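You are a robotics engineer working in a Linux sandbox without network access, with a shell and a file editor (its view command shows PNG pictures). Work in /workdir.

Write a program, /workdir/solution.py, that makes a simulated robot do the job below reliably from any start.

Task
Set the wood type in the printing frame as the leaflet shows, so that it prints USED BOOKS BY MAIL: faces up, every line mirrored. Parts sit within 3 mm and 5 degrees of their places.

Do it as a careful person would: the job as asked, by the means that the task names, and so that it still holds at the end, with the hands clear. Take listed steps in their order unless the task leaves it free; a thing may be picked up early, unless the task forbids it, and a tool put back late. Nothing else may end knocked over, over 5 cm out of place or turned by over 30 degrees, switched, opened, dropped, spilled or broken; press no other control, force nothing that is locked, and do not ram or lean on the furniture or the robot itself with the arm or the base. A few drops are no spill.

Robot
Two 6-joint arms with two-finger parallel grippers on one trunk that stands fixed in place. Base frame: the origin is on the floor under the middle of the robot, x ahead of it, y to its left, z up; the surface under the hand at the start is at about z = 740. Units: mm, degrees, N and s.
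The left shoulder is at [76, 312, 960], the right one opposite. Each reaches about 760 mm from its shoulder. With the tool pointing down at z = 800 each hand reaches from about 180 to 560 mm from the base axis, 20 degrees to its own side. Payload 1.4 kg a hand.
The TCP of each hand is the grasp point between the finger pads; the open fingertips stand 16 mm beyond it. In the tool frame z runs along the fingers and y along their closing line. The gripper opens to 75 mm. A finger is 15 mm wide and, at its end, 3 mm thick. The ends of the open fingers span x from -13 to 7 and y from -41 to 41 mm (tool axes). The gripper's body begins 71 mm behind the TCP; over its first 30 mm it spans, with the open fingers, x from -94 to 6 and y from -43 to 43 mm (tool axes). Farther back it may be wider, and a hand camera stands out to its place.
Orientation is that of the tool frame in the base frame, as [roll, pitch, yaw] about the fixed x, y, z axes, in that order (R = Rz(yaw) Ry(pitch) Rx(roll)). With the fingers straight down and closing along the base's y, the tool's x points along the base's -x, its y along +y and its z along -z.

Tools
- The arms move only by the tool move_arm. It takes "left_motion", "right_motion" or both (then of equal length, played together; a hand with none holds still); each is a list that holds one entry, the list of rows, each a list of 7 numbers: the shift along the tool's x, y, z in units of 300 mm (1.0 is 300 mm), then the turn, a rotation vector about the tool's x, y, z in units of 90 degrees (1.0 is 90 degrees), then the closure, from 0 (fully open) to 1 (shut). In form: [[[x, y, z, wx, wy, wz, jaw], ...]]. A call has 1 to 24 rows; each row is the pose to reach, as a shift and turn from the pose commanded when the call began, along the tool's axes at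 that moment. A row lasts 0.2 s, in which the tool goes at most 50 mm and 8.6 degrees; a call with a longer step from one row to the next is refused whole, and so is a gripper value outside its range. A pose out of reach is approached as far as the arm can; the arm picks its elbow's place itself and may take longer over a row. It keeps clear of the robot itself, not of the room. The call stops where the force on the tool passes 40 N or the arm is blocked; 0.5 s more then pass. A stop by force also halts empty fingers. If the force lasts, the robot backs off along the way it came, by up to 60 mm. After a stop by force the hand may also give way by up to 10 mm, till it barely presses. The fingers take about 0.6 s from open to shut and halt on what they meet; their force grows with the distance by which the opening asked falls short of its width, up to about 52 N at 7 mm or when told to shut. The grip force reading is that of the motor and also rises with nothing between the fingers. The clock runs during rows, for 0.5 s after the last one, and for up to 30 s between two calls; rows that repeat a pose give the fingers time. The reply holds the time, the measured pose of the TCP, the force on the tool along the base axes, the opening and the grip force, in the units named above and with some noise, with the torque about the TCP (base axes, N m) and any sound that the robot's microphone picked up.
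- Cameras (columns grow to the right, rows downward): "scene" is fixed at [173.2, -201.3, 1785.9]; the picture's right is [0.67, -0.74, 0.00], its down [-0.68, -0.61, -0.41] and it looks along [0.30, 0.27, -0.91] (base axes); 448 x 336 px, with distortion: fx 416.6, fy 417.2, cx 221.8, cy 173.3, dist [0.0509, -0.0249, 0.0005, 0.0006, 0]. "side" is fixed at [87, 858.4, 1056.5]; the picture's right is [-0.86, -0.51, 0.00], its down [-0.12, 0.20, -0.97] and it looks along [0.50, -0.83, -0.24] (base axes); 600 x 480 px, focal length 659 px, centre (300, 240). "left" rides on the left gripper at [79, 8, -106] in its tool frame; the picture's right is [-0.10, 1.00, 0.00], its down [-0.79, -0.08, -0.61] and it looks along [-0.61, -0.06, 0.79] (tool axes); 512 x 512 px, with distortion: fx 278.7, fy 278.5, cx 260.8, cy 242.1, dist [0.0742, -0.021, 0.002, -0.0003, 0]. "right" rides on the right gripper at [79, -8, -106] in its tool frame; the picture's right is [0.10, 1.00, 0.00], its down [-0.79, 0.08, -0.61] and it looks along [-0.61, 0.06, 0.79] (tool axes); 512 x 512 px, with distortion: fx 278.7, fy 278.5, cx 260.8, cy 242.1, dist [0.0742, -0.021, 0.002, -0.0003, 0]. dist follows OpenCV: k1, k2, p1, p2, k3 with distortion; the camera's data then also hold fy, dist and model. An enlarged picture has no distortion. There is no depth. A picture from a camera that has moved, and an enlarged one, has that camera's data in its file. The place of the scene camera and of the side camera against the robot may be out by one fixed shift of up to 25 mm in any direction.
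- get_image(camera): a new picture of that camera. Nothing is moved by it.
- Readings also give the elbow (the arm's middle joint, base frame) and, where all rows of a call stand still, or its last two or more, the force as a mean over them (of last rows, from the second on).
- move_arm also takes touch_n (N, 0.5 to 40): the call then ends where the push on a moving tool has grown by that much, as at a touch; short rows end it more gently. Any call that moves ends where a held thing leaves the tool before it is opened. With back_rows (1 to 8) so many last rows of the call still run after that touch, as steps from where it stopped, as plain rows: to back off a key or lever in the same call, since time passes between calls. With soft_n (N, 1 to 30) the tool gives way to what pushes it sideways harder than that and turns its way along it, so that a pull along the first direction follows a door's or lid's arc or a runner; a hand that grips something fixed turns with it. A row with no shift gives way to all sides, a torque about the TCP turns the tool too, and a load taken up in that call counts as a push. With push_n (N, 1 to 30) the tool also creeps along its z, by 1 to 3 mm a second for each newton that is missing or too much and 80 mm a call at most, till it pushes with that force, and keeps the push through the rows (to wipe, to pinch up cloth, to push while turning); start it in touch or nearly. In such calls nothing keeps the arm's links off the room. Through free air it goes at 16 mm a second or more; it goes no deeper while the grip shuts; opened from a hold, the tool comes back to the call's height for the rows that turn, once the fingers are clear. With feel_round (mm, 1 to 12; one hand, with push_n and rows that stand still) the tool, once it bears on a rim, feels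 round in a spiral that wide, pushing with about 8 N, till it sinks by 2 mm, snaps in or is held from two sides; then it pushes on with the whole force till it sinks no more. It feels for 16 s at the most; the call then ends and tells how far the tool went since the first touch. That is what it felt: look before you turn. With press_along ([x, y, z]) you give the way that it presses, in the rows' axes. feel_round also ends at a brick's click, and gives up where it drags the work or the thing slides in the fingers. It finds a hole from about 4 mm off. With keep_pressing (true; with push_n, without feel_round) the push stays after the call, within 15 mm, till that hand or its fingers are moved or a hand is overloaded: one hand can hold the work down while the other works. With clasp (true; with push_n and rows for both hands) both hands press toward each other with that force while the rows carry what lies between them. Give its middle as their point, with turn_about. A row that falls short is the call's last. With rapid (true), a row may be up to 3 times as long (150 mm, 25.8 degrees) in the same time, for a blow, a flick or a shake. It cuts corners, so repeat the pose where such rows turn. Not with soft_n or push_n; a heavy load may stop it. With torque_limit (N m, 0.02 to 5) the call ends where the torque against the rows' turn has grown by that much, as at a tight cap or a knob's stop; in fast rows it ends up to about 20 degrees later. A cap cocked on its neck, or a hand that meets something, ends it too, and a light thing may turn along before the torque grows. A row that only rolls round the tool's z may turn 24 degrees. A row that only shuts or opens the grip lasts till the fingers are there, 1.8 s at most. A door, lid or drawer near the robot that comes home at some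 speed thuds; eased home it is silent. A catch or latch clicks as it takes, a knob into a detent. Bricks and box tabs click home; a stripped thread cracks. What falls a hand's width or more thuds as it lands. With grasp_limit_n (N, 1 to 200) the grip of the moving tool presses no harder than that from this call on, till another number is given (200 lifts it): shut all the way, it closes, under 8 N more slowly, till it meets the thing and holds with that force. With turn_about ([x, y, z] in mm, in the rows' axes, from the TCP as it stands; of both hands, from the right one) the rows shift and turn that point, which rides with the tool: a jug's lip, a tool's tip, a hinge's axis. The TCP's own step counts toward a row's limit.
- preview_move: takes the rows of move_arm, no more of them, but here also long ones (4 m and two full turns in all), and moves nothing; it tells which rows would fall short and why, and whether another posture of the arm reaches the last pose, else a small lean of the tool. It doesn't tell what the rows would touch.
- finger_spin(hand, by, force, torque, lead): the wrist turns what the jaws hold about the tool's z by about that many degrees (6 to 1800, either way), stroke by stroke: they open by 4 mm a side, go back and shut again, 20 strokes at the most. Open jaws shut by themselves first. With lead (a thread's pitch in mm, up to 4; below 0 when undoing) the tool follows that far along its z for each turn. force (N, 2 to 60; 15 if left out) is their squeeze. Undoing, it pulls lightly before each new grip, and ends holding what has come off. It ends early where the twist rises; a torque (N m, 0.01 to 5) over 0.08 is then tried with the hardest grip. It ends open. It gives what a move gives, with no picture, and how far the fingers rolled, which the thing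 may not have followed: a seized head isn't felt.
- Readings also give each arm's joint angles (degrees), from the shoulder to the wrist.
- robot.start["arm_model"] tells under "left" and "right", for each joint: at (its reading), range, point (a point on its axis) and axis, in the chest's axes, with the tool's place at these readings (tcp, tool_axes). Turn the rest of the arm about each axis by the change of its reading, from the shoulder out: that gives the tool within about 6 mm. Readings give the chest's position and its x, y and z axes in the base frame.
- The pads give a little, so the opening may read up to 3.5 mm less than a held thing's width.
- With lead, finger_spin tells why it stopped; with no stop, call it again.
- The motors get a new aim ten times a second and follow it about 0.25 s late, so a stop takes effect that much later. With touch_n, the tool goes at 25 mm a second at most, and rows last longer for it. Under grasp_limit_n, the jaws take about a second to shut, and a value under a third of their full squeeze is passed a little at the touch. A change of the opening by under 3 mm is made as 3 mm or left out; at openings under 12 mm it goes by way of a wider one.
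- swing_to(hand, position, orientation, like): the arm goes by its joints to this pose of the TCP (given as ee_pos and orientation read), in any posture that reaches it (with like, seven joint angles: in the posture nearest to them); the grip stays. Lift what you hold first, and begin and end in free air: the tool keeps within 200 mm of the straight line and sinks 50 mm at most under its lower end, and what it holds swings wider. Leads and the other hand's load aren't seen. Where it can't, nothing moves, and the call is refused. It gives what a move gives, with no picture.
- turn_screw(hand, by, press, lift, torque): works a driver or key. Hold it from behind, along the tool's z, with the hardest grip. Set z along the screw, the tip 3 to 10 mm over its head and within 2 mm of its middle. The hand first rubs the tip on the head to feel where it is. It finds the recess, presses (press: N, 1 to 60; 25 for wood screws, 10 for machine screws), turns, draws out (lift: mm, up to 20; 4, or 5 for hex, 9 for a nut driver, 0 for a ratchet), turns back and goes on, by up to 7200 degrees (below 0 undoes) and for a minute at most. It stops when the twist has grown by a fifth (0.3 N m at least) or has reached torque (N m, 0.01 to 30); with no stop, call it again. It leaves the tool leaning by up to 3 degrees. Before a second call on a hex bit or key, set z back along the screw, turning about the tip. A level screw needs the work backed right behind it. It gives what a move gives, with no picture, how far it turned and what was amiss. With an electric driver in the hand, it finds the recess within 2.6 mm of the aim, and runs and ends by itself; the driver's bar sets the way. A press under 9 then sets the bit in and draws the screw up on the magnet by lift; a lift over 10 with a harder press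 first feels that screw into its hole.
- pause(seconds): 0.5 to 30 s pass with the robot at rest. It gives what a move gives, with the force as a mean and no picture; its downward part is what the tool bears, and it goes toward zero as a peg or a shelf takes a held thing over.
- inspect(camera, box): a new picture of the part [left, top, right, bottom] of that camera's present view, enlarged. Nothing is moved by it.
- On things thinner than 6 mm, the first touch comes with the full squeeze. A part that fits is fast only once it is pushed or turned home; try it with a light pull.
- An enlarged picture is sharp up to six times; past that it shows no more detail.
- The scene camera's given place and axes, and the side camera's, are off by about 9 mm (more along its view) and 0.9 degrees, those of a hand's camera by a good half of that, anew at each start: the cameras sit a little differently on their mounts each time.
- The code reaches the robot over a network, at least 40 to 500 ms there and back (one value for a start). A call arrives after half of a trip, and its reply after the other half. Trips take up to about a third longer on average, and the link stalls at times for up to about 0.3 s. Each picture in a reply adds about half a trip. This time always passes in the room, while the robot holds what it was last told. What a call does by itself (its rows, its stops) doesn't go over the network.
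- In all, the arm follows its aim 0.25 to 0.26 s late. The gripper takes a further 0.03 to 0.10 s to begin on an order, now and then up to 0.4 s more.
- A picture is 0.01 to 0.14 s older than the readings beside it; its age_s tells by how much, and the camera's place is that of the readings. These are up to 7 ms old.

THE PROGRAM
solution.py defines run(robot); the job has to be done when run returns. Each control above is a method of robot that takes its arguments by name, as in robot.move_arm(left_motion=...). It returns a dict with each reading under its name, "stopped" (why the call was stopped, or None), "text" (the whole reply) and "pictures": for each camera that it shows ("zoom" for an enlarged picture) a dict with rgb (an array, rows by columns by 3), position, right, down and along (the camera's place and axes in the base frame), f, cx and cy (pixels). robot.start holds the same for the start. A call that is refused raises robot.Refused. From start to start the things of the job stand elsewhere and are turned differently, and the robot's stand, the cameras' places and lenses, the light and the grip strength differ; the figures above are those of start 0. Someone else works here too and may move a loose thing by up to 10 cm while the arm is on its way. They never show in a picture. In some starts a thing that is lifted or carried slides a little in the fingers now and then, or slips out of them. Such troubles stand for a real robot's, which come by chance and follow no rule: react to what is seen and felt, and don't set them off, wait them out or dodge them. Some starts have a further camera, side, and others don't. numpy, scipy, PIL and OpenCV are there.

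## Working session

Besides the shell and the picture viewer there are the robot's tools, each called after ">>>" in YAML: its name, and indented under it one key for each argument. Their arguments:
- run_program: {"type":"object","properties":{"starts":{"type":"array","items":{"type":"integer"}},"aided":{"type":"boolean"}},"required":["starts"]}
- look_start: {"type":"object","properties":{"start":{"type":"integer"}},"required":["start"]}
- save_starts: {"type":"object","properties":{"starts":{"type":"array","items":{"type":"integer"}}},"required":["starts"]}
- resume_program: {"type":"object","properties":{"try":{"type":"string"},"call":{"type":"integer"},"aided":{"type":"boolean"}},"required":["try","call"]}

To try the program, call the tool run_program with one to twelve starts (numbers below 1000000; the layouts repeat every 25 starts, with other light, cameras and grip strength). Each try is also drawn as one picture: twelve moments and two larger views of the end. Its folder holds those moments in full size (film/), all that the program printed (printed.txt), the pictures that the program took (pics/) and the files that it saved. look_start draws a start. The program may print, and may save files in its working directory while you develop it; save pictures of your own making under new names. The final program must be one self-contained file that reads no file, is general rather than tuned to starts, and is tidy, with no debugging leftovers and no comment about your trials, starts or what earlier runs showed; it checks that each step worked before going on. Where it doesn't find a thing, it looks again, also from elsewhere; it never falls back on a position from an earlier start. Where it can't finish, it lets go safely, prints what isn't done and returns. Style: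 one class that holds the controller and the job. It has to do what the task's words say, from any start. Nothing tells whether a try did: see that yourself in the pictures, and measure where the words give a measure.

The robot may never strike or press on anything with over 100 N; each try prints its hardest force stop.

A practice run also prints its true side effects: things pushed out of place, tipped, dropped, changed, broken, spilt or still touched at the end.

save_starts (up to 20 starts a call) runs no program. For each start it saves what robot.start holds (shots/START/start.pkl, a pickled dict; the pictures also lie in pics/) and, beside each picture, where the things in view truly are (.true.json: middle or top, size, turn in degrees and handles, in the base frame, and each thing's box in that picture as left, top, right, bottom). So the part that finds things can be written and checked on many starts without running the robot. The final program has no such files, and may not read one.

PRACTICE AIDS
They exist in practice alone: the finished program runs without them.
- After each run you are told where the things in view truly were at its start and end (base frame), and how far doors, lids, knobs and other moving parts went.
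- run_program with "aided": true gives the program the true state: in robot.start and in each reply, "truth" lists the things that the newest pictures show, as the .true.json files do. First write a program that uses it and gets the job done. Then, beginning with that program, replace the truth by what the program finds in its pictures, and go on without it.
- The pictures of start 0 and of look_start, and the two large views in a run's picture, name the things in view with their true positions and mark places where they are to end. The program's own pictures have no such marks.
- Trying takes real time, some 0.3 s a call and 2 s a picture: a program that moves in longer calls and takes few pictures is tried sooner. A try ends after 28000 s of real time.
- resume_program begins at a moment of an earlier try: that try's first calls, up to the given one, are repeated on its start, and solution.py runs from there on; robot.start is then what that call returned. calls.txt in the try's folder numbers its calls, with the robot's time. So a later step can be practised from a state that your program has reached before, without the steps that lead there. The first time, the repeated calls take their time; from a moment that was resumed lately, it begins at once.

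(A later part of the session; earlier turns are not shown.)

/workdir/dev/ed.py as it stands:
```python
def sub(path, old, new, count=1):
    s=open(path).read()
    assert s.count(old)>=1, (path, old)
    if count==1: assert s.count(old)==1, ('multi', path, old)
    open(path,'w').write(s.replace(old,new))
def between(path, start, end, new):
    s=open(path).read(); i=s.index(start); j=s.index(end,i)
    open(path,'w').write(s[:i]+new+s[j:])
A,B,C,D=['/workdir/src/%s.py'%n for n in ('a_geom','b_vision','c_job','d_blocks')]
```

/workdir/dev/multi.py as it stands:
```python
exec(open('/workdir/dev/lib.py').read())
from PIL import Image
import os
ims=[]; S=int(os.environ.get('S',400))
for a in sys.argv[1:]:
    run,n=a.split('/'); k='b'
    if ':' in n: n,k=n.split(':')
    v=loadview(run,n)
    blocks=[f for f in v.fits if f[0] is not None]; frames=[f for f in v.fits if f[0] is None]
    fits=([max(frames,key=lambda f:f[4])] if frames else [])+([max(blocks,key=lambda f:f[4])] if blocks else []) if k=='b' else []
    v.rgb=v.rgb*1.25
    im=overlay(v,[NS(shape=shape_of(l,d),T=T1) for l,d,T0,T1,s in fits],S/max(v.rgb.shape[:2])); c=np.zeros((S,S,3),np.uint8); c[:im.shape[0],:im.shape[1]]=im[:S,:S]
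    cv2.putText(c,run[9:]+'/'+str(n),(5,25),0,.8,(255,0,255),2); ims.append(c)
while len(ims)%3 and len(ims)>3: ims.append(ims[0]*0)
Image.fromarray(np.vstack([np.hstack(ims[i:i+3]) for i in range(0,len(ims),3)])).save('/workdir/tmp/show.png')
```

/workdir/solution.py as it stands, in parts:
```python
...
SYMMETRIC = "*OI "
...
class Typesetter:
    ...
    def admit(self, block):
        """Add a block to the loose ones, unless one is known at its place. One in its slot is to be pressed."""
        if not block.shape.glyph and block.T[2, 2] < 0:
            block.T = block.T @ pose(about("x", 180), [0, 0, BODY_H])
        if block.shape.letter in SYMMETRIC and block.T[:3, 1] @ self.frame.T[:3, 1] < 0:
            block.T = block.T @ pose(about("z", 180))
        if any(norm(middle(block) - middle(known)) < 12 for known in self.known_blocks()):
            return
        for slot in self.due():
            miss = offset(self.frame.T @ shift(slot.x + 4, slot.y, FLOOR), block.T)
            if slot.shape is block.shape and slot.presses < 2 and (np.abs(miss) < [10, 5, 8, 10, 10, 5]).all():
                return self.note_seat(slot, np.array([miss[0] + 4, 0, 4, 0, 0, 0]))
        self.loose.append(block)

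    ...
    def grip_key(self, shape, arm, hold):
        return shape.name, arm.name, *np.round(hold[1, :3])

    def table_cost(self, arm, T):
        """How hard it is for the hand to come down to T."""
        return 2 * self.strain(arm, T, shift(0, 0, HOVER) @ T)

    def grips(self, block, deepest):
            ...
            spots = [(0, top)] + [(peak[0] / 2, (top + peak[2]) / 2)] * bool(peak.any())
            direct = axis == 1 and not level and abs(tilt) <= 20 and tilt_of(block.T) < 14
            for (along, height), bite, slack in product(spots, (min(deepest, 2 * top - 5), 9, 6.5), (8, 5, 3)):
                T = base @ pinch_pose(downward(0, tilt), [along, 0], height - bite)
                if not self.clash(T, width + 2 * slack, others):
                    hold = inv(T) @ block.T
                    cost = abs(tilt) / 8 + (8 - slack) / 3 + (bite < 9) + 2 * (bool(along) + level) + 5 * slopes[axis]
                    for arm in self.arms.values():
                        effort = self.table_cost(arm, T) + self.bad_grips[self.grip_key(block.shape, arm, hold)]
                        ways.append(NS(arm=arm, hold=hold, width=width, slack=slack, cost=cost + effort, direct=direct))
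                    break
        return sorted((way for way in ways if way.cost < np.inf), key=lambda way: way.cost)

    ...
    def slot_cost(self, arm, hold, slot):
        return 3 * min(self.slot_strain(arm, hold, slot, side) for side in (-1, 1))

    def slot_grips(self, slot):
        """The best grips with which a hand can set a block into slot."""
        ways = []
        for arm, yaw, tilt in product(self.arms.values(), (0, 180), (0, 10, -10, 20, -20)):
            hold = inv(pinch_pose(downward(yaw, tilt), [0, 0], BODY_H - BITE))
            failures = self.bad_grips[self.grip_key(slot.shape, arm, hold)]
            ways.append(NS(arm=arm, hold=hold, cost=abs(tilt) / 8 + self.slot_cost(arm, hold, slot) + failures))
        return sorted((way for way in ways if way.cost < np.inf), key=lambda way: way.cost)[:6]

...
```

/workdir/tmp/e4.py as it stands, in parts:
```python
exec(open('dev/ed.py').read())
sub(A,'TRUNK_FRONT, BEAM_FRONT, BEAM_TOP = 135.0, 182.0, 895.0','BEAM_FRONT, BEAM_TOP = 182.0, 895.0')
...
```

View /workdir/tmp/show.png

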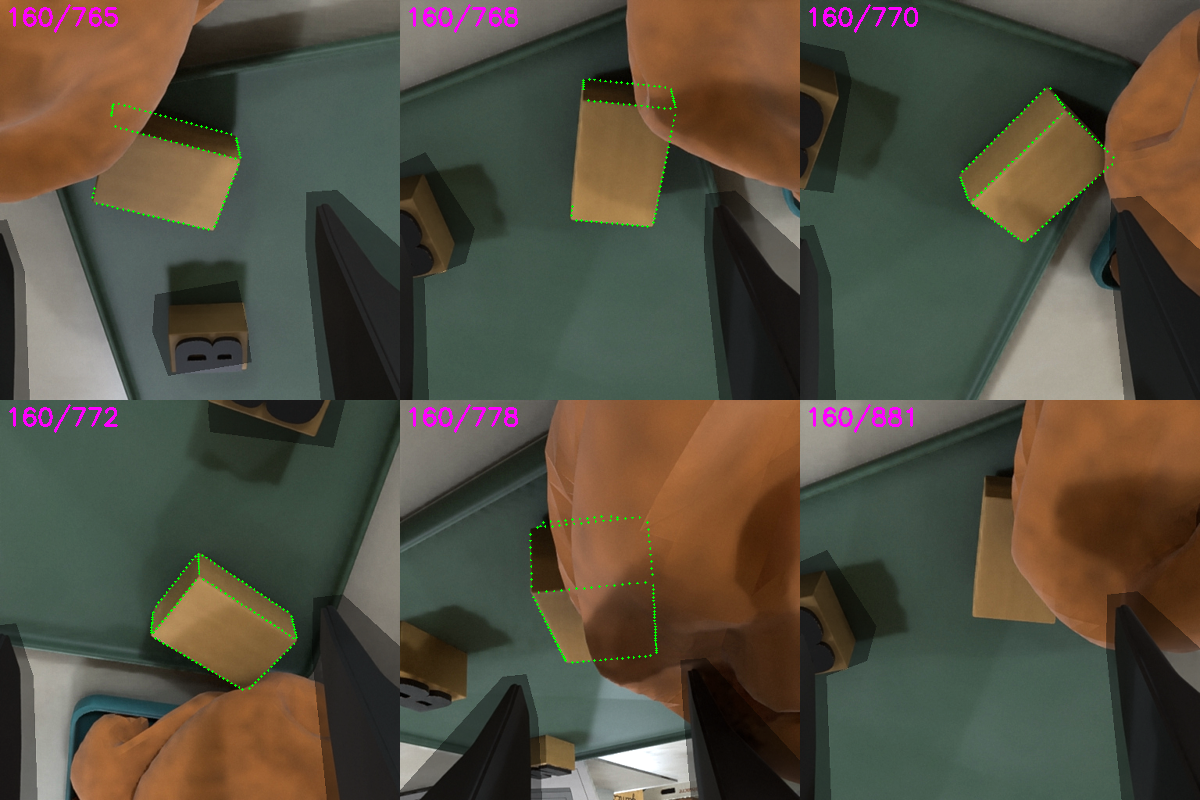

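```bash
cd /workdir && cat src/b_vision.py
```

```text
# ---------------------------------------------------------------- models of the things

def line_points(a, b, step, margin):
    length = norm(b - a)
    count = int(round((length - 2 * margin) / step))
    if count < 1:
        count, margin = 1, 0
    along = margin + (np.arange(count) + .5) / count * (length - 2 * margin)
    return np.hstack([a + np.outer(along / length, b - a), np.tile((b - a) / length, (count, 1))])


def make_shape(boxes, step, bevel, glyph=(), ink=INK):
    """Boxes (low corner, high corner, material) and a raised letter, with points along their edges."""
    low, high = (np.array([box[k] for box in boxes], float) for k in (0, 1))
    points = []
    for (lo, hi), axis, corner in product(zip(low, high), range(3), range(4)):
        a = np.where([(corner >> ((k - axis - 1) % 3)) & 1 for k in range(3)], hi - bevel, lo + bevel)
        b = a.copy()
        a[axis], b[axis] = lo[axis], hi[axis]
        points.append(line_points(a, b, min(step, (hi[axis] - lo[axis]) / 5), 1.2))
    face = None
    if glyph:
        face = np.zeros((501, 501), np.uint8)
        cv2.fillPoly(face, [np.round((g * 10 + 250) * 16).astype(np.int32) for g in glyph], ink, shift=4)
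        for outline, z in product(glyph, (BODY_H, TYPE_H)):
            points += [line_points(np.r_[a, z], np.r_[b, z], step, .3)
                       for a, b in zip(outline, np.roll(outline, -1, 0))]
    points = np.vstack(points)
    return NS(low=low, high=high, stuff=np.array([box[2] for box in boxes]), glyph=glyph, face=face, foot=0,
              corners=np.array(list(product(*zip(low.min(0), high.max(0))))),
              points=points[:, :3], tangents=points[:, 3:])


def frame_shape():
    x, y, inner = HALF_ROW + WALL, 91, 77
    boxes = [((-x, -y, 4), (x, y, FLOOR), STEEL),
             ((-x, -y, FLOOR), (-HALF_ROW, y, RIM), STEEL), ((HALF_ROW, -y, FLOOR), (x, y, RIM), STEEL)]
    for near, far, stuff in ((-y, -inner, STEEL), (-40.3, -24.3, BROWN), (24.3, 40.3, BROWN), (inner, y, RED)):
        boxes.append(((-HALF_ROW, near, FLOOR), (HALF_ROW, far, RIM), stuff))
    return make_shape(boxes, 4, .15)


def forme_shape(frame, slots):
    """The frame and the blocks that are set in it as one shape."""
    forme = NS(**vars(frame))
    forme.face, forme.foot = np.zeros((2001, 2001), np.uint8), FLOOR
    for slot in slots:
        if slot.seat is not None:
            place = slot.seat[:3, 3]
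            for name, moved in (("low", place), ("high", place), ("points", place), ("tangents", 0), ("stuff", 0)):
                setattr(forme, name, np.concatenate([getattr(forme, name), getattr(slot.shape, name) + moved]))
            if slot.shape.glyph:
                column, row = np.round(place[:2] * 10 + 750).astype(int)
                forme.face[row:row + 501, column:column + 501] |= slot.shape.face
    return forme


def block_shape(letter, width, depth):
    size = np.array([width - 4, depth - 5]) / 200
    glyph = [np.array([point.split(",") for point in outline.split()], float) * size
             for outline in GLYPHS.get(letter, "").split("/") if outline]
    box = ((-width / 2, -depth / 2, 0), (width / 2, depth / 2, BODY_H), WOOD)
    shape = make_shape([box], 2, .2, glyph, RED if letter == "*" else INK)
    shape.letter, shape.width, shape.depth = letter, width, depth
    shape.name = {"*": "star", " ": "blank"}.get(letter, ("large " if depth > 40 else "") + letter)
    return shape


def middle(block):
    return apply(block.T, [0, 0, BODY_H / 2])


def righted(block, axis):
    """A block's pose once it is turned about its middle till that axis of it is level."""
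    way = block.T[:3, axis]
    turn = rotation(-np.arcsin(way[2]) * np.cross(way, [0, 0, 1]) / norm(way[:2]))
    return pose(turn, middle(block) - turn @ middle(block)) @ block.T


def rise_of(shape, miss):
    """How far a block's foot stands above the floor at most, when it is off its place by miss."""
    return np.inf if miss is None else apply(nudge(np.eye(4), miss), shape.corners[::2])[:, 2].max()


def without(items, item):
    """The list without the first occurrence of that very item."""
    k = next((k for k, other in enumerate(items) if other is item), len(items))
    return items[:k] + items[k + 1:]


def distinct(items):
    return list({id(item): item for item in items}.values())


def most_unlike(features, count):
    """The numbers of count rows that differ as much as can be, the first row among them."""
    chosen = [0]
    while len(chosen) < count:
        chosen.append(int(norm(features[:, None] - features[chosen], axis=2).min(1).argmax()))
    return chosen


def finger_points(opening, sign, grow=0.0):
    """The corners of one finger in the tool's axes."""
    section = [*product((6, -7), (0, 4), (16,)), *product((6, -80), (0, 28), (-60,))]
    return np.array([(x + grow * np.sign(x), sign * (opening / 2 + y + (grow if y else -grow)), z + grow)
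                     for x, y, z in section])


def cast(bodies, eye, directions):
    """Distance, material and face of the first surface that each ray meets."""
    count = len(directions)
    best, stuff, face = np.full(count, np.inf), np.full(count, GROUND), np.zeros(count, int)
    for k, body in enumerate(bodies):
        shape, R = body.shape, body.T[:3, :3]
        start, way = (eye - body.T[:3, 3]) @ R, directions @ R
        way = np.where(np.abs(way) < 1e-9, 1e-9, way)
        a, b = (shape.low - start) / way[:, None], (shape.high - start) / way[:, None]
        near = np.minimum(a, b)
        t = near.max(2)
        t[(t > np.maximum(a, b).min(2)) | (t < 0)] = np.inf
        rows, box = np.arange(count), t.argmin(1)
        hit = t[rows, box] < best
        best[hit], stuff[hit] = t[rows, box][hit], shape.stuff[box][hit]
        face[hit] = (near[rows, box].argmax(1) + 3 * box + 30 * k + 1)[hit]
        if shape.face is not None:
            half = len(shape.face) // 2
            t = (shape.foot + np.linspace(TYPE_H, BODY_H, 9) - start[2]) / way[:, 2:]
            cell = np.clip(np.round((start[:2] + t[..., None] * way[:, None, :2]) * 10 + half), 0, 2 * half).astype(int)
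            ink = shape.face[cell[..., 1], cell[..., 0]]
            t = np.where((ink > 0) & (t > 0), t, np.inf).min(1)
            hit = t <= np.minimum(best + 1e-6, 1e9)
            best[hit], stuff[hit], face[hit] = t[hit], ink.max(1)[hit], -1
    return best, stuff, face


# ---------------------------------------------------------------- pictures

def camera_pose(picture):
    axes = np.transpose([picture["right"], picture["down"], picture["along"]])
    return pose(Rotation.from_matrix(axes).as_matrix(), picture["position"])


def make_view(picture, T, gain):
    rgb = (np.asarray(picture["rgb"]) * gain).astype(np.float32)
    return NS(rgb=rgb, T=T, f=float(picture["f"]), c=np.array([picture["cx"], picture["cy"]]) - .5,
              free=np.ones(rgb.shape[:2], np.float32))


def project(view, points):
    C = apply(inv(view.T), points)
    return C[..., :2] / np.maximum(C[..., 2:], 1e-3) * view.f + view.c


def rays(view, uv):
    way = np.concatenate([(uv - view.c) / view.f, np.ones(uv.shape[:-1] + (1,))], -1) @ view.T[:3, :3].T
    return way / norm(way, axis=-1, keepdims=True)


def sample(image, uv):
    uv = uv.astype(np.float32)
    return cv2.remap(image, uv[..., 0], uv[..., 1], cv2.INTER_LINEAR, borderMode=cv2.BORDER_CONSTANT)


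def blank_out(view, points):
    hull = cv2.convexHull(np.clip(project(view, points), -1e4, 1e4).astype(np.int32))
    cv2.fillConvexPoly(view.free, hull, 0)


def blank_block(view, block):
    corners = block.shape.corners
    blank_out(view, apply(block.T, corners + np.sign(corners - [0, 0, 1]) * [2, 2, 3]))


def chroma(rgb):
    return np.log((rgb[..., ::2] + 4) / (rgb[..., 1:2] + 4))


def white_balance(rgb):
    """Gains that give the picture's bright parts the colour of the pale table."""
    pixels = np.asarray(rgb, np.float32).reshape(-1, 3)
    pixels = pixels[pixels.max(1) < 250]
    cast_off = np.median(chroma(pixels[pixels[:, 1] >= np.percentile(pixels[:, 1], 70)]), 0) - PALE
    return np.exp(-np.insert(np.clip(cast_off, -.25, .25), 1, 0))


def woodness(rgb):
    """1 on bare wood, 0 on ink, steel, trays and table."""
    red, blue = np.moveaxis(chroma(rgb), -1, 0)
    return np.clip(np.minimum.reduce([(-blue - .12) / .25, (red + .15) / .17, (.75 - red) / .2]), 0, 1)


def grid(centre, half, res):
    x, y = np.meshgrid(*[np.arange(-int(half / res), int(half / res) + 1) * res] * 2)
    return np.stack([x, y, 0 * x], -1) + centre


def rectify(view, centre, half, res):
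    """The picture as a level map about centre, and where that map is valid."""
    uv = project(view, grid(centre, half, res))
    pixels = view.f * res / norm(centre - view.T[:3, 3])
    image = cv2.GaussianBlur(view.rgb, (0, 0), pixels / 2.5) if pixels > 1.3 else view.rgb
    return sample(image, uv), sample(view.free, uv) > .99


# ---------------------------------------------------------------- fitting a model's edges

def visible_edges(view, body, others, held):
    """The model's edge points that show cleanly, with the materials on their two sides."""
    points, eye = body.shape.points, view.T[:3, 3]
    uv = project(view, apply(body.T, points))
    distance = norm(apply(body.T, points) - eye, axis=1)
    tangent = project(view, apply(body.T, points + .1 * body.shape.tangents)) - uv
    size = norm(tangent, axis=1)
    normal = tangent[:, ::-1] * [1, -1] / np.maximum(size, 1e-9)[:, None]
    keep = (uv > 4).all(1) & (uv < np.array(view.free.shape[::-1]) - 5).all(1) & (size > .025 * view.f / distance)
    if not held:
        keep &= sample(view.free, uv[None])[0] > .99
    i = np.flatnonzero(keep)
    near = .45 * view.f / distance[i]
    far = np.maximum(2.2, near * 1.5)
    probes = uv[i] + np.stack([-far, -near, 0 * near, near, far])[..., None] * normal[i]
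    depth, stuff, face = (a.reshape(5, -1) for a in cast([body, *others], eye, rays(view, probes).reshape(-1, 3)))
    clean = (depth[2] > distance[i] - 1.3) & (stuff[0] == stuff[1]) & (stuff[3] == stuff[4]) & (face[1] != face[3])
    clean &= (stuff[1] != stuff[3]) | ((face[0] == face[1]) & (face[3] == face[4]))
    before, after = stuff[1][clean], stuff[3][clean]
    return NS(points=points[i[clean]], normal=normal[i[clean]],
              change=CHROMA[after] - CHROMA[before], wood_side=1 * (after == WOOD) - (before == WOOD))


def find_edges(view, uv, edges, reach):
    """For each point, the way along its normal to the picture's best matching edge, and a weight."""
    step = max(.5, reach / 12)
    count = int(np.ceil(reach / step)) + 4
    ticks = np.arange(-count, count + 1) * step
    normal = edges.normal[:, None]
    line = uv[:, None] + ticks[:, None] * normal
    along = step * normal[..., ::-1] * [1, -1]
    profile = cv2.blur(np.mean([sample(view.rgb, line + k * along) for k in (-3, -1.5, 0, 1.5, 3)], 0), (3, 1))
    slope = norm(profile[:, 5:-3] - profile[:, 3:-5], axis=2) / 2
    power = (edges.change ** 2).sum(1)
    plain = (power < .12) & (edges.wood_side == 0)
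    seen = chroma(profile[:, 8:]) - chroma(profile[:, :-8])
    match = (seen * edges.change[:, None]).sum(2) / np.maximum(power, 1e-3)[:, None] * 1.6
    wood, light, side = woodness(profile), np.log(profile[..., 1] + 4), edges.wood_side[:, None]
    brighter = (light[:, 8:] - light[:, :-8]) * side / .6
    match = np.maximum.reduce([np.clip(match, 0, 1) ** 2, np.clip((wood[:, 8:] - wood[:, :-8]) * side * 1.3, 0, 1) ** 2,
                               np.clip(brighter, 0, 1) ** 2 * np.where(side > 0, wood[:, 8:], wood[:, :-8])])
    match[plain] = 1
    ticks = ticks[4:-4]
    score = np.sqrt(slope / (profile[:, 4:-4].mean(2) + 25)) * match * np.exp(-.5 * (ticks / reach) ** 2)
    score[:, 1:-1] *= (slope[:, 1:-1] >= slope[:, 2:]) & (slope[:, 1:-1] >= slope[:, :-2])
    rows, peak = np.arange(len(uv)), score[:, 1:-1].argmax(1) + 1
    before, top, after = (slope[rows, peak + k] for k in (-1, 0, 1))
    way = ticks[peak] + step * np.clip(.5 * (before - after) / np.minimum(before - 2 * top + after, -1e-6), -1, 1)
    weight = np.clip(score[rows, peak] / .25, 0, 1) ** 2 * np.where(plain, .25 if reach < 4 else .02, 1)
    return way, weight, plain


def fit(view, shape, T, sigma, reach, others=(), held=False):
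    """Move a model from T till its edges lie on the picture's.

    sigma tells how far T may be off (mm, degrees), reach how far (mm) edges are sought. The score is the
    share of the coloured edges that were found where the model has them; a held blank's other edges count too.
    """
    prior = np.diag(1 / np.square(sigma, dtype=float))
    body = NS(shape=shape, T=T.copy(), score=0., info=prior)
    scale = view.f / norm(T[:3, 3] - view.T[:3, 3])
    reach = max(2., reach * scale)
    for window in [*np.geomspace(reach, 2, 2 + int(2 * np.log2(reach / 2))), 2]:
        edges = visible_edges(view, body, others, held)
        if len(edges.points) < 10:
            return body
        normal = edges.normal
        uv = project(view, apply(body.T, edges.points))
        way, weight, plain = find_edges(view, uv, edges, window)
        goal = (uv * normal).sum(1) + way
        for spread in window / np.arange(1, 5):
            C = apply(inv(view.T) @ body.T, edges.points)
            miss = goal - (project(view, apply(body.T, edges.points)) * normal).sum(1)
            pull = np.c_[normal, -(normal * C[:, :2]).sum(1) / C[:, 2]] * (view.f / C[:, 2:])
            pull = pull @ view.T[:3, :3].T @ body.T[:3, :3]
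            J = np.c_[pull, np.radians(np.cross(edges.points, pull))]
            w = weight / (1 + (miss / spread) ** 2) ** 2 / (2 * spread) ** 2
            body.info = J.T @ (J * w[:, None]) + prior
            body.T = nudge(body.T, np.linalg.solve(body.info, J.T @ (w * miss) - prior @ offset(T, body.T)))
    found = (np.abs(miss) < max(1, .35 * scale)) * np.minimum(1, np.where(plain, 8, 2) * weight)
    counted, fewest = (found, 40) if held and not shape.glyph else (found[~plain], 8)
    body.score = counted.sum() / max(fewest, len(counted))
    return body


def best_fit(view, shape, guesses, sigma, others=(), held=False):
    """Fit from one (pose, reach) guess after another till one fits well.

    Later ones have to be clearly better. One face of a held blank looks like the next, so far slides pay a toll.
    """
    best, toll = None, .03 if held and not shape.glyph else 0
    for T, reach in guesses:
        found = fit(view, shape, T, sigma, reach, others, held)
        found.rank = found.score - toll * max(0, norm(offset(guesses[0][0], found.T)[:3]) - 2)
        if best is None or found.rank > best.rank + .05:
            best = found
        if best.score > .85:
            break
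    return best


def fit_views(views, shape, T):
    """Fit a block to several pictures at once. Its score falls where they place it differently."""
    for reach in (5, 3, 2):
        fits = [fit(view, shape, T, [2 * reach] * 6, reach, view.bodies) for view in views]
        weights = [inv(4 * inv(found.info) + 2 * np.eye(6)) * (found.score + .1) for found in fits]
        T = nudge(T, np.linalg.solve(sum(weights), sum(w @ offset(T, found.T) for w, found in zip(weights, fits))))
    doubts = [offset(T, found.T) @ w @ offset(T, found.T) for w, found in zip(weights, fits)]
    return NS(shape=shape, T=T, score=np.mean([found.score / (1 + doubt / 40) for found, doubt in zip(fits, doubts)]))


def face_match(view, block, others):
    """How well the wood and the ink on a block's face show where they should, from 0 to 1."""
    low, high = block.shape.low[0] + .8, block.shape.high[0] - .8
    x, y = np.meshgrid(np.linspace(low[0], high[0], 24), np.linspace(low[1], high[1], 24))
    points = apply(block.T, np.c_[x.ravel(), y.ravel(), np.full(x.size, BODY_H)])
    uv = project(view, points)
    depth, stuff, _ = cast([block, *others], view.T[:3, 3], rays(view, uv))
    shown = (sample(view.free, uv[None])[0] > .99) & (depth > norm(points - view.T[:3, 3], axis=1) - 6)
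    wood = woodness(sample(view.rgb, uv[None])[0])
    shares = [share[shown & part] for share, part in ((wood, stuff == WOOD), (1 - wood, stuff != WOOD))]
    return min([share.mean() for share in shares if len(share) > 40], default=0)


# ---------------------------------------------------------------- finding things

ANY_WAY = [about("z", yaw) @ about("x", tilt) @ about("z", spin)
           for tilt in range(0, 181, 18) for yaw in range(0, 360, 12)
           for spin in np.linspace(0, 360, max(1, 4 * round(5 * np.sin(np.radians(tilt)))), endpoint=False)]


def match_frame(view, centre, half, yaws):
    """The likeliest poses of the frame about centre, by its red rail and brown reglets."""
    res = 2.5
    image, valid = rectify(view, centre + [0, 0, RIM - 2], half + 140, res)
    redness = np.where(valid, np.clip(chroma(image)[..., 0], -.15, .7) * (1 - woodness(image)), 0).astype(np.float32)
    found = []
    for yaw in yaws:
        u, v, _ = np.moveaxis(grid(0, 141, res) @ about("z", yaw), -1, 0)
        inside = (np.abs(u) < HALF_ROW + WALL) & (np.abs(v) < 97)
        template = (np.abs(u) < HALF_ROW) * (.7 * (np.abs(v - 84) < 7) + .33 * (np.abs(np.abs(v) - 32.3) < 8))
        template = (template - template[inside].mean()) * inside
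        scores = cv2.matchTemplate(redness, template.astype(np.float32), cv2.TM_CCORR)
        for row, column in np.argwhere(scores >= cv2.dilate(scores, np.ones((17, 17)))):
            place = centre + np.r_[(np.array([column, row]) - len(scores) // 2) * res, 0]
            found.append((scores[row, column], pose(about("z", yaw), place)))
    unlike = []
    for _, T in sorted(found, key=lambda item: -item[0])[:60]:
        if all(norm(offset(T, other) * [.5, 1, 1, 2, 2, 2]) > 25 for other in unlike):
            unlike.append(T)
    return unlike


def silhouettes(view, level, res, size, blocks):
    """Each block's outline and its bare wood, on level maps that reach size cells about level."""
    eye, side = view.T[:3, 3], 2 * size + 1

    def on_map(T, points):
        way = apply(T, points) - eye
        spot = (eye + way * ((level[2] - eye[2]) / way[:, 2:]) - level)[:, :2] / res + size
        return np.round((spot * 2 + .5) * 16).astype(np.int32)

    outlines, woods = [], []
    for block in blocks:
        canvas = np.zeros((2 * side, 2 * side), np.uint8)
        cv2.fillConvexPoly(canvas, cv2.convexHull(on_map(block.T, block.shape.corners)), 255, shift=4)
        outlines.append(cv2.resize(canvas, (side, side), interpolation=cv2.INTER_AREA))
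        if block.shape.glyph and block.T[:3, 2] @ (eye - block.T[:3, 3]) > BODY_H * 2:
            for z in (BODY_H + 1, TYPE_H):
                letter = [on_map(block.T, np.c_[g, np.full(len(g), z)]) for g in block.shape.glyph]
                cv2.fillPoly(canvas, letter, 0, shift=4)
        woods.append(cv2.resize(canvas, (side, side), interpolation=cv2.INTER_AREA))
    return outlines, woods


def as_rows(images):
    return np.array(images, np.float32).reshape(len(images), -1)


def windows(image, size):
    """Each square of an image that reaches size cells about its middle, as a row."""
    side = 2 * size + 1
    return np.lib.stride_tricks.sliding_window_view(image.astype(np.float32), (side, side)).reshape(-1, side * side)


def ranked(blocks, scores, res):
    """The blocks, each shifted to its best window, the best first."""
    side = round(scores.shape[1] ** .5)
    for k in np.argsort(-scores.max(1)):
        row, column = np.array(divmod(scores[k].argmax(), side)) - side // 2
        yield NS(shape=blocks[k].shape, score=scores[k].max(), T=shift(column * res, row * res, 0) @ blocks[k].T)


def match_blocks(view, centre, half, options):
    """Rank (shape, orientation) options for a block that rests near centre by the pattern of its wood."""
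    res, size, level = 1.25, 34, centre + [0, 0, BODY_H]
    image, valid = rectify(view, level, half + (size + .5) * res, res)
    patches = windows(np.where(valid, woodness(image), .15), size)
    blocks = [NS(shape=shape, T=pose(R, centre - R @ [0, 0, BODY_H / 2])) for shape, R in options]
    for block in blocks:
        block.T[2, 3] += centre[2] - apply(block.T, block.shape.corners)[:, 2].min()
    outlines, woods = silhouettes(view, level, res, size, blocks)
    masks = as_rows([cv2.dilate(outline, np.ones((7, 7))) > 127 for outline in outlines])
    templates = as_rows([cv2.blur(wood, (3, 3)) for wood in woods])
    areas = masks.sum(1, keepdims=True)
    templates = (templates - (templates * masks).sum(1, keepdims=True) / areas) * masks
    spread = masks @ (patches ** 2).T - (masks @ patches.T) ** 2 / areas
    scores = templates @ patches.T / norm(templates, axis=1, keepdims=True) / np.sqrt(np.maximum(spread, .02 * areas))
    return list(ranked(blocks, scores, res))


def recognise(view, centre, half, options, others):
    """The block that best explains the picture near centre, or None."""
    tried = []
    guesses = match_blocks(view, centre, half, options)
    for guess in guesses:
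        if len(tried) == 4 or guess.score < max(.4, guesses[0].score - .12):
            break
        if any(b.shape is guess.shape and norm(offset(b.T, guess.T)[3:]) < 25 for b in tried):
            continue
        block = fit(view, guess.shape, guess.T, [8, 8, 5, 2, 2, 10], 3, others)
        block.rank = block.score + guess.score
        tried.append(block)
    best = max(tried, key=lambda b: b.rank, default=None)
    return best if best and best.score > .6 else None


def wood_maps(view, centre, half, res, bodies):
    """Level maps about centre: wood (1) or none (-1) in the picture, and where the bodies would show wood.

    A brown reglet in the shade can pass for wood, so what shows there counts less.
    """
    image, valid = rectify(view, centre, half, res)
    way = grid(centre, half, res).reshape(-1, 3) - view.T[:3, 3]
    stuff = cast(bodies, view.T[:3, 3], way / norm(way, axis=1, keepdims=True))[1].reshape(valid.shape)
    seen = np.minimum(2 * woodness(image) - 1, np.where(stuff == BROWN, .35, 1))
    return seen * valid, (stuff == WOOD).astype(np.float32)


def leaning_guesses(views, centre, half, shape):
    """Poses of a block that lies any way up near centre, ranked by how much of the unknown wood they explain."""
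    res, size, rises = 2.5, 16, range(-16, 25, 8)
    blocks = [NS(shape=shape, T=pose(R, centre - R @ [0, 0, BODY_H / 2])) for R in ANY_WAY]
    scores = 0
    for view in views:
        maps = [wood_maps(view, centre + [0, 0, rise], half + (size + .5) * res, res, view.bodies) for rise in rises]
        drawn = np.hstack([as_rows(images) for images in silhouettes(view, centre, res, size, blocks)])
        scores += np.vstack([drawn @ np.hstack([windows(-seen * expected, size), windows(seen, size)]).T
                             for seen, expected in maps])
    return ranked([NS(shape=shape, T=shift(0, 0, rise) @ block.T) for rise in rises for block in blocks], scores, res)


def recognise_leaning(views, centre, half, shapes):
    """The block, lying any way up near centre, that best explains what the views' known bodies do not. Or None."""
    maps = [wood_maps(view, centre, half + 40, 1, view.bodies) for view in views]
    found = []
    for shape in shapes:
        tried = []
        for guess in islice(leaning_guesses(views, centre, half, shape), 400):
            if len(tried) < 10 and all(norm(offset(other, guess.T)[3:]) > 25 for other in tried):
                tried.append(guess.T)
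                block = fit_views(views, shape, guess.T)
                gains = np.array([(wood_maps(view, centre, half + 40, 1, [*view.bodies, block])[1] - expected) * seen
                                  for view, (seen, expected) in zip(views, maps)]) / len(views)
                block.gain = gains.sum()
                if block.score > .4 and block.gain > max(120, .4 * np.abs(gains).sum()):
                    found.append(block)
    most = max((block.gain for block in found), default=0)
    return max(found, key=lambda block: block.score + block.gain / most, default=None)


def odd_points(view, frame, searched):
    """The three places on the frame where the picture differs most from the model. Those searched count less."""
    level = frame.T[:3, 3] + [0, 0, RIM + 8]
    seen, expected = wood_maps(view, level, 140, 1.5, [frame])
    odd = cv2.erode(np.clip(seen * (1 - 2 * expected), 0, 1).astype(np.float32), np.ones((2, 2)))
    odd, places, chosen = cv2.GaussianBlur(odd, (0, 0), 8).ravel(), grid(level, 140, 1.5).reshape(-1, 3), []
    for point in searched:
        odd[norm((places - point)[:, :2], axis=1) < 30] /= 4
    while len(chosen) < 3:
        chosen.append(places[odd.argmax()])
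        odd[norm(places - chosen[-1], axis=1) < 32] = -1
    return chosen


def in_full_view(view, block):
    """Whether a block shows whole, and from high enough up for its letter to be read."""
    way = view.T[:3, 3] - middle(block)
    shown = sample(view.free, project(view, apply(block.T, block.shape.points))[None])
    return way[2] > .6 * norm(way) and shown.mean() > .85


def wood_patches(view, centre, half):
    """The middles of the patches of wood in a picture that are about the size of a block."""
    res = 1.5
    image, valid = rectify(view, centre + [0, 0, BODY_H - 4], half, res)
    mask = cv2.morphologyEx(((woodness(image) > .6) & valid).astype(np.uint8), cv2.MORPH_CLOSE, np.ones((5, 5)))
    _, _, stats, _ = cv2.connectedComponentsWithStats(mask)
    middles = []
    for x, y, w, h, area in stats[1:]:
        if area * res ** 2 > 80 and 12 < max(w, h) * res < 150:
            columns, rows = (int(np.ceil(extent * res / 75)) for extent in (w, h))
            for i, j in product(range(columns), range(rows)):
                cell = np.array([x + w * (i + .5) / columns, y + h * (j + .5) / rows]) - len(mask) / 2
                middles.append(centre + np.r_[cell * res, 0])
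    return middles


def fingertips(view, guesses):
    """The pixels of the two dark fingertips against a bright ground, or None."""
    grey = cv2.GaussianBlur(view.rgb.mean(2), (0, 0), .8)
    scale = view.f / 150
    tips = []
    for u, v in guesses:
        left, right = (int(np.clip(u + k * 11 * scale, 0, grey.shape[1])) for k in (-1, 1))
        top, bottom = (int(np.clip(v + k * scale, 0, grey.shape[0])) for k in (-14, 18))
        patch = grey[top:bottom, left:right]
        dark, bright = np.percentile(patch[-3:], 5), np.median(patch[:10])
        _, labels = cv2.connectedComponents((patch < (dark + bright) / 2).astype(np.uint8))
        finger = labels == labels[-1, patch[-1].argmin()]
        row = np.flatnonzero(finger.any(1))[0]
        if bright < 1.7 * dark or row < 3 or row > len(patch) - 8:
            return None
        tips.append([left + np.argwhere(finger[row:row + int(.6 * scale) + 1])[:, 1].mean(), top + row - .5])
    return np.array(tips)
```

```bash
cd /workdir && grep -n -E "DROP|!! (advance|take_stock|set_type)|leaning.*score|pick |put_down|advance slot" runs/040_start160/log.txt | awk -F'[][ ]' '$2>=1850' | cut -c1-250 | head -40; tail -5 runs/040_start160/printed.txt | cut -c1-200
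```

```text
3511:[1996 4807s]    leaning [1990, 1992, 1994, 1996] [ 594.2 -292.5  766. ] [large B,blank] -> {shape=blank T=<[ 589.2 -294.7  762.7] ty-133.2 t0.9> score=0.94 gain=728.46} 21 s
3646:[2088 5068s]    leaning [2081, 2084, 2086, 2088] [484.2 346.2 766. ] [large B] -> {shape=large B T=<[472.3 358.9 768.8] ty-115.8 t0.5> score=0.57 gain=1812.25} 15 s
3651:[2090 5090s] advance slot(large B,65,0)
3654:[2090 5090s]  pick {shape=large B T=<[472.3 358.9 768.8] ty-115.8 t0.5> score=0.57 gain=1812.25} {arm=left hold=<[-6.2  0.   6.3] y-180.0 t36.2> width=48.00 slack=8 cost=4.54 direct=False}
3666:[2099 5111s]  put_down left <[371.  235.  763.1] y-150.0 t115.8>
3689:[2117 5147s] advance slot(large B,65,0)
3690:[2117 5147s]  !! advance RuntimeError('the large B block is not to be seen')
3760:[2160 5258s]    leaning [2154, 2156, 2158, 2160] [ 593.5 -291.8  766. ] [large B,blank] -> {shape=blank T=<[ 589.2 -294.8  762.7] ty-133.2 t0.9> score=0.94 gain=728.57} 22 s
4064:[2361 5868s]    leaning [2355, 2357, 2359, 2361] [ 595. -291.  766.] [large B,blank,B] -> {shape=blank T=<[ 589.3 -295.4  762.7] ty46.7 t0.7> score=0.76 gain=721.27} 33 s
Taking stock again: the large B block is not to be seen.
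Taking stock again: the large B block is not to be seen.
Taking stock again: the large B block is not to be seen.
time is up
set 10 real 4202 s; calls 2390 ; mishaps 20
```

```bash
cd /workdir && sed -n 3666,3765p runs/040_start160/log.txt | grep -v -E "drive|row |seat |grip " | cut -c1-210 | head -60
```

```text
[2099 5111s]  put_down left <[371.  235.  763.1] y-150.0 t115.8>
[2101 5115s]   look left [364.5 231.8 790.2] 50 f 746
[2101 5115s]   hold [ 8.9  0.7  1.4  0.2 -3.6  0.1] score 0.9 6
[2104 5119s]   release left 8
[2106 5122s]   CK examine
[2106 5122s]   examine [361.9 228.3 759.9]
[2110 5131s]    look left [361.9 228.3 766. ] 75 f 782
[2113 5138s]    look left [361.9 228.3 766. ] 75 f 774
[2115 5142s]    look left [361.9 228.3 766. ] 75 f 778
[2117 5147s]    look left [361.9 228.3 766. ] 75 f 778
[2117 5147s]    leaning [2110, 2113, 2115, 2117] [361.9 228.3 766. ] [large B] -> None 14 s
[2117 5147s] CK advance
[2117 5147s] advance slot(large B,65,0)
[2117 5147s]  !! advance RuntimeError('the large B block is not to be seen')
[2117 5147s] CK take_stock
[2117 5147s] take_stock
[2117 5147s]  free_hands
[2119 5164s]  find_frame
[2122 5172s]   look scene [430.   0. 740.] 300 f 594
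[2122 5172s]   spot_frame view [430.   0. 740.] 240 range(0, 360, 6)
[2122 5172s]    -> {T=<[379.8 -18.9 739.5] y-112.9 t1.8> score=0.86}
[2123 5172s]   look scene [379.8 -18.9 739.5] 150 f 1179
[2123 5172s]   spot_frame view [379.8 -18.9 739.5] 15 [-112.90]
[2123 5172s]    -> {T=<[380.2 -19.  739. ] y-113.0 t2.1> score=0.96}
[2123 5172s]  CK survey
[2123 5172s]  survey
[2124 5172s]   look scene [430.   0. 740.] 420 f 422
[2125 5172s]    look scene [472.8 264.5 753.4] 60 f 2107
[2125 5172s]   still B True 0.85 [ 0.  -0.1  0.3]
[2126 5172s]    look scene [ 481.5 -238.4  755.4] 60 f 2107
[2126 5172s]   still Y True 0.98 [-0.4  0.5  1.7]
[2127 5172s]    look scene [ 564.5 -383.5  756.5] 60 f 2113
[2127 5172s]   still A True 0.99 [-1.3  1.2  2.3]
[2128 5172s]    look scene [ 645.4 -311.4  753.6] 60 f 2118
[2128 5172s]   still L True 0.95 [-0.5  0.3  0.7]
[2129 5172s]    look scene [ 647.6 -385.4  752.4] 60 f 2121
[2129 5172s]   still I True 0.98 [-0.4  0.1  0.4]
[2130 5172s]    look scene [635.3 200.3 753.2] 60 f 2110
[2130 5172s]   still M True 0.95 [-0.1 -0.1  0.4]
[2131 5172s]    look scene [ 589.1 -294.7  752.7] 60 f 2116
[2131 5172s]   still blank False 0.08 [ 1.7 -1.6  0.5]
[2131 5172s]   scan scene [430.   0. 740.] 600 0.78 False
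[2132 5172s]    look scene [430.   0. 740.] 600 f 354
[2133 5172s]    look scene [341.5 426.8 760. ] 95 f 1502
[2134 5172s]    look scene [ 496.8 -537.8  760. ] 95 f 1824
[2135 5172s]    look scene [ 595.  -292.5  760. ] 95 f 1912
[2135 5172s]    identify [ 593.5 -291.   740. ] None []
[2136 5172s]    look scene [644.5 585.  760. ] 95 f 1465
[2136 5172s]    identify [614.9 591.8 740. ] None [('B', 48, 82, 0.08), ('B', 48, 54, 0.08), ('B', 48, -118, 0.04), ('B', 48, 109, 0.07)]
[2137 5172s]    look scene [430.   0. 740.] 600 f 354
[2137 5172s]    -> [[342.2 426.  740. ],[ 461.1 -506.2  740. ],[ 461.1 -569.2  740. ],[ 593.5 -291.8  740. ],..]
[2138 5172s]   look scene [379.5 -19.5 740. ] 160 f 1102
[2138 5172s]   CK examine
[2138 5172s]   examine [342.2 426.  740. ]
[2141 5188s]    look left [342.2 426.  766. ] 75 f 778
[2144 5194s]    look left [342.2 426.  766. ] 75 f 774
[2146 5199s]    look left [342.2 426.  766. ] 75 f 778
[2148 5204s]    look left [342.2 426.  766. ] 75 f 770
[2148 5204s]    leaning [2141, 2144, 2146, 2148] [342.2 426.  766. ] [large B,blank] -> None 23 s
[2148 5204s]   CK examine
```

```bash
cd /workdir && S=400 python3 dev/multi.py 040_start160/2110:0 040_start160/2113:0 040_start160/2115:0 040_start160/2117:0 040_start160/2132:0 040_start160/2137:0; cat dev/job.py
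```

```text
exec(open('/workdir/dev/lib.py').read())
exec(open('/workdir/src/c_job.py').read()+open('/workdir/src/d_blocks.py').read())
def mkjob(s=0):
    return Typesetter(NS(start=pickle.load(open(f'/workdir/shots/{s}/start.pkl','rb'))))
def ckjob(run,n=None):
    j=mkjob(); vars(j).update(vars(loadck(run,n))); return j
```

View /workdir/tmp/show.png

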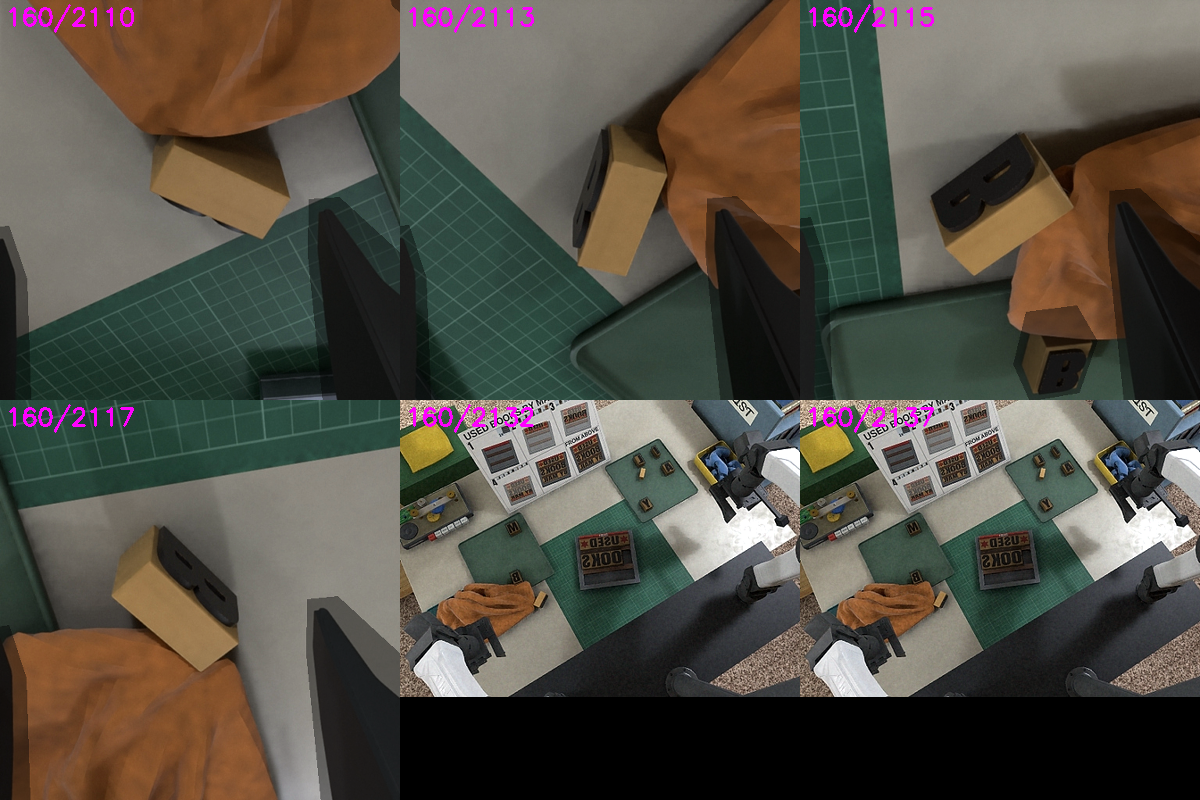

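```bash
cd /workdir && cat > tmp/edit.py <<'EOF'
exec(open('dev/ed.py').read())
sub(D, """        if block.shape.letter in SYMMETRIC and block.T[:3, 1] @ self.frame.T[:3, 1] < 0:""",
       """        if block.shape.letter in SYMMETRIC and block.T[:3, 1] @ (self.frame.T[:3, 1] + [0, 0, .3]) < 0:""")
sub(D, """    def table_cost(self, arm, T):""", """    def distrust(self, shape, arm, hold):
        \"\"\"The cost of trying a grip again: small after one failure, then growing fast.\"\"\"
        return self.bad_grips[self.grip_key(shape, arm, hold)] ** 2

    def table_cost(self, arm, T):""")
sub(D, """self.table_cost(arm, T) + self.bad_grips[self.grip_key(block.shape, arm, hold)]""", """self.table_cost(arm, T) + self.distrust(block.shape, arm, hold)""")
sub(D, """            failures = self.bad_grips[self.grip_key(slot.shape, arm, hold)]
            ways.append(NS(arm=arm, hold=hold, cost=abs(tilt) / 8 + self.slot_cost(arm, hold, slot) + failures))""",
"""            cost = abs(tilt) / 8 + self.slot_cost(arm, hold, slot) + self.distrust(slot.shape, arm, hold)
            ways.append(NS(arm=arm, hold=hold, cost=cost))""")
EOF
python3 tmp/edit.py && cat dev/build.sh && ls runs/040_start153/ck_1[4-8]* && dev/build.sh dev '
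class Done(BaseException): pass
_ins = Typesetter.insert
def ins(self, arm, slot):
    _ins(self, arm, slot); raise Done()
Typesetter.insert = ins
try: job.work()
except Done: print("done")
' /workdir/runs/040_start153 141; tail -20 solution.py
```

```text
#!/bin/bash
# build.sh [final | dev "python body" [run call]]
cd /workdir
cat src/a_geom.py src/b_vision.py src/c_job.py src/d_blocks.py > solution.py
if [ "$1" = dev ]; then
  cat dev/harness.py >> solution.py
  if [ -n "$3" ]; then echo "RESUME=('/workdir/runs/$3',$4)" >> solution.py; else echo "RESUME=None" >> solution.py; fi
  echo "def dev_main(job):" >> solution.py
  echo "${2:-job.work()}" | sed 's/^/    /' >> solution.py
fi
python3 -c "import ast;ast.parse(open('solution.py').read())"
runs/040_start153/ck_1409.pkl
runs/040_start153/ck_141.pkl
runs/040_start153/ck_1419.pkl
runs/040_start153/ck_1422.pkl
runs/040_start153/ck_1441.pkl
runs/040_start153/ck_1452.pkl
runs/040_start153/ck_147.pkl
runs/040_start153/ck_1470.pkl
runs/040_start153/ck_1481.pkl
runs/040_start153/ck_1489.pkl
runs/040_start153/ck_1504.pkl
runs/040_start153/ck_1529.pkl
runs/040_start153/ck_1537.pkl
runs/040_start153/ck_1549.pkl
runs/040_start153/ck_1563.pkl
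runs/040_start153/ck_1578.pkl
runs/040_start153/ck_1597.pkl
runs/040_start153/ck_1605.pkl
runs/040_start153/ck_1619.pkl
runs/040_start153/ck_1630.pkl
runs/040_start153/ck_1649.pkl
runs/040_start153/ck_1667.pkl
runs/040_start153/ck_1684.pkl
runs/040_start153/ck_169.pkl
runs/040_start153/ck_1700.pkl
runs/040_start153/ck_1711.pkl
runs/040_start153/ck_1728.pkl
runs/040_start153/ck_1762.pkl
runs/040_start153/ck_1768.pkl
runs/040_start153/ck_1769.pkl
runs/040_start153/ck_1809.pkl
runs/040_start153/ck_181.pkl
runs/040_start153/ck_186.pkl
                    plain(self, arm, T, 8)
                    log('DROP', short(arm.block.shape), short(self.hand(arm) @ arm.hold), 'in frame', apply(inv(self.frame.T), self.hand(arm)[:3, 3]))
                    self.grip(arm, arm.width + 8); self.grip(arm, 0); LAST[0] = P.n
                    raise RuntimeError('dropped ' + arm.block.shape.name)
        return plain(self, arm, goal, tolerance)
    Typesetter.travel = travel
    try: job.work()
    except Enough: print('time is up')
LAST = [0]
RESUME=('/workdir/runs//workdir/runs/040_start153',141)
def dev_main(job):
    
    class Done(BaseException): pass
    _ins = Typesetter.insert
    def ins(self, arm, slot):
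        _ins(self, arm, slot); raise Done()
    Typesetter.insert = ins
    try: job.work()
    except Done: print("done")
    
```

```bash
cd /workdir && dev/build.sh dev 'class Done(BaseException): pass
_ins = Typesetter.insert
def ins(self, arm, slot):
    _ins(self, arm, slot); raise Done()
Typesetter.insert = ins
try: job.work()
except Done: print("done")' 040_start153 141; tail -9 solution.py | head -2
```

```text
RESUME=('/workdir/runs/040_start153',141)
def dev_main(job):
```

>>> resume_program:
  try: "runs/040_start153"
  call: 141

```text
start 153: the program ran to its end; ended at 634 s after 230 calls; force stops 0; side effects: none; picture: runs/041_start153/film.png
truly, at the start (base frame, mm): printing frame middle [518.0, 66.0, 749.0], turned 64.0 degrees; star block middle [631.0, 371.0, 756.0], turned -88.0 degrees; letter u block middle [535.0, 397.0, 756.0], turned -9.0 degrees; letter s block middle [472.0, 297.0, 756.0], turned -90.0 degrees; letter e block middle [550.0, 442.0, 756.0], turned -87.0 degrees; letter d block middle [475.0, -210.0, 756.0], turned -89.0 degrees; star block middle [635.0, -138.0, 756.0], turned -89.0 degrees; large letter b block middle [470.0, 441.0, 756.0], turned -86.0 degrees; large letter o block middle [555.0, -138.0, 756.0], turned -94.0 degrees; large letter o block middle [552.0, 298.0, 756.0], turned -94.0 degrees; large letter k block middle [475.0, -282.0, 756.0], turned -86.0 degrees; large letter s block middle [630.0, 443.0, 756.0], turned -88.0 degrees; letter b block middle [471.0, 369.0, 756.0], turned -87.0 degrees; letter y block middle [475.0, -138.0, 756.0], turned -92.0 degrees; blank block middle [526.0, -217.0, 754.0], turned 136.0 degrees; letter m block middle [632.0, 299.0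, 756.0], turned -92.0 degrees
truly, at the end (base frame, mm): printing frame middle [382.0, 61.0, 749.0], turned 64.0 degrees; star block middle [299.0, 27.0, 758.0], turned -116.0 degrees; letter u block middle [535.0, 397.0, 756.0], turned -9.0 degrees; letter s block middle [472.0, 297.0, 756.0], turned -90.0 degrees; letter e block middle [550.0, 442.0, 756.0], turned -87.0 degrees; letter d block middle [475.0, -210.0, 756.0], turned -89.0 degrees; star block middle [635.0, -138.0, 756.0], turned -89.0 degrees; large letter b block middle [470.0, 441.0, 756.0], turned -86.0 degrees; large letter o block middle [555.0, -138.0, 756.0], turned -94.0 degrees; large letter o block middle [552.0, 298.0, 756.0], turned -94.0 degrees; large letter k block middle [475.0, -282.0, 756.0], turned -86.0 degrees; large letter s block middle [630.0, 443.0, 756.0], turned -88.0 degrees; letter b block middle [471.0, 369.0, 756.0], turned -87.0 degrees; letter y block middle [475.0, -138.0, 756.0], turned -92.0 degrees; blank block middle [526.0, -217.0, 754.0], turned 136.0 degrees; letter m block middle [632.0, 299.0, 756.0], turned -92.0 degrees
Taking stock again: something is under the right hand.
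Taking stock again: something is under the right hand.
Taking stock again: something is under the right hand.
done
set 1 real 277 s; calls 371 ; mishaps 6
```

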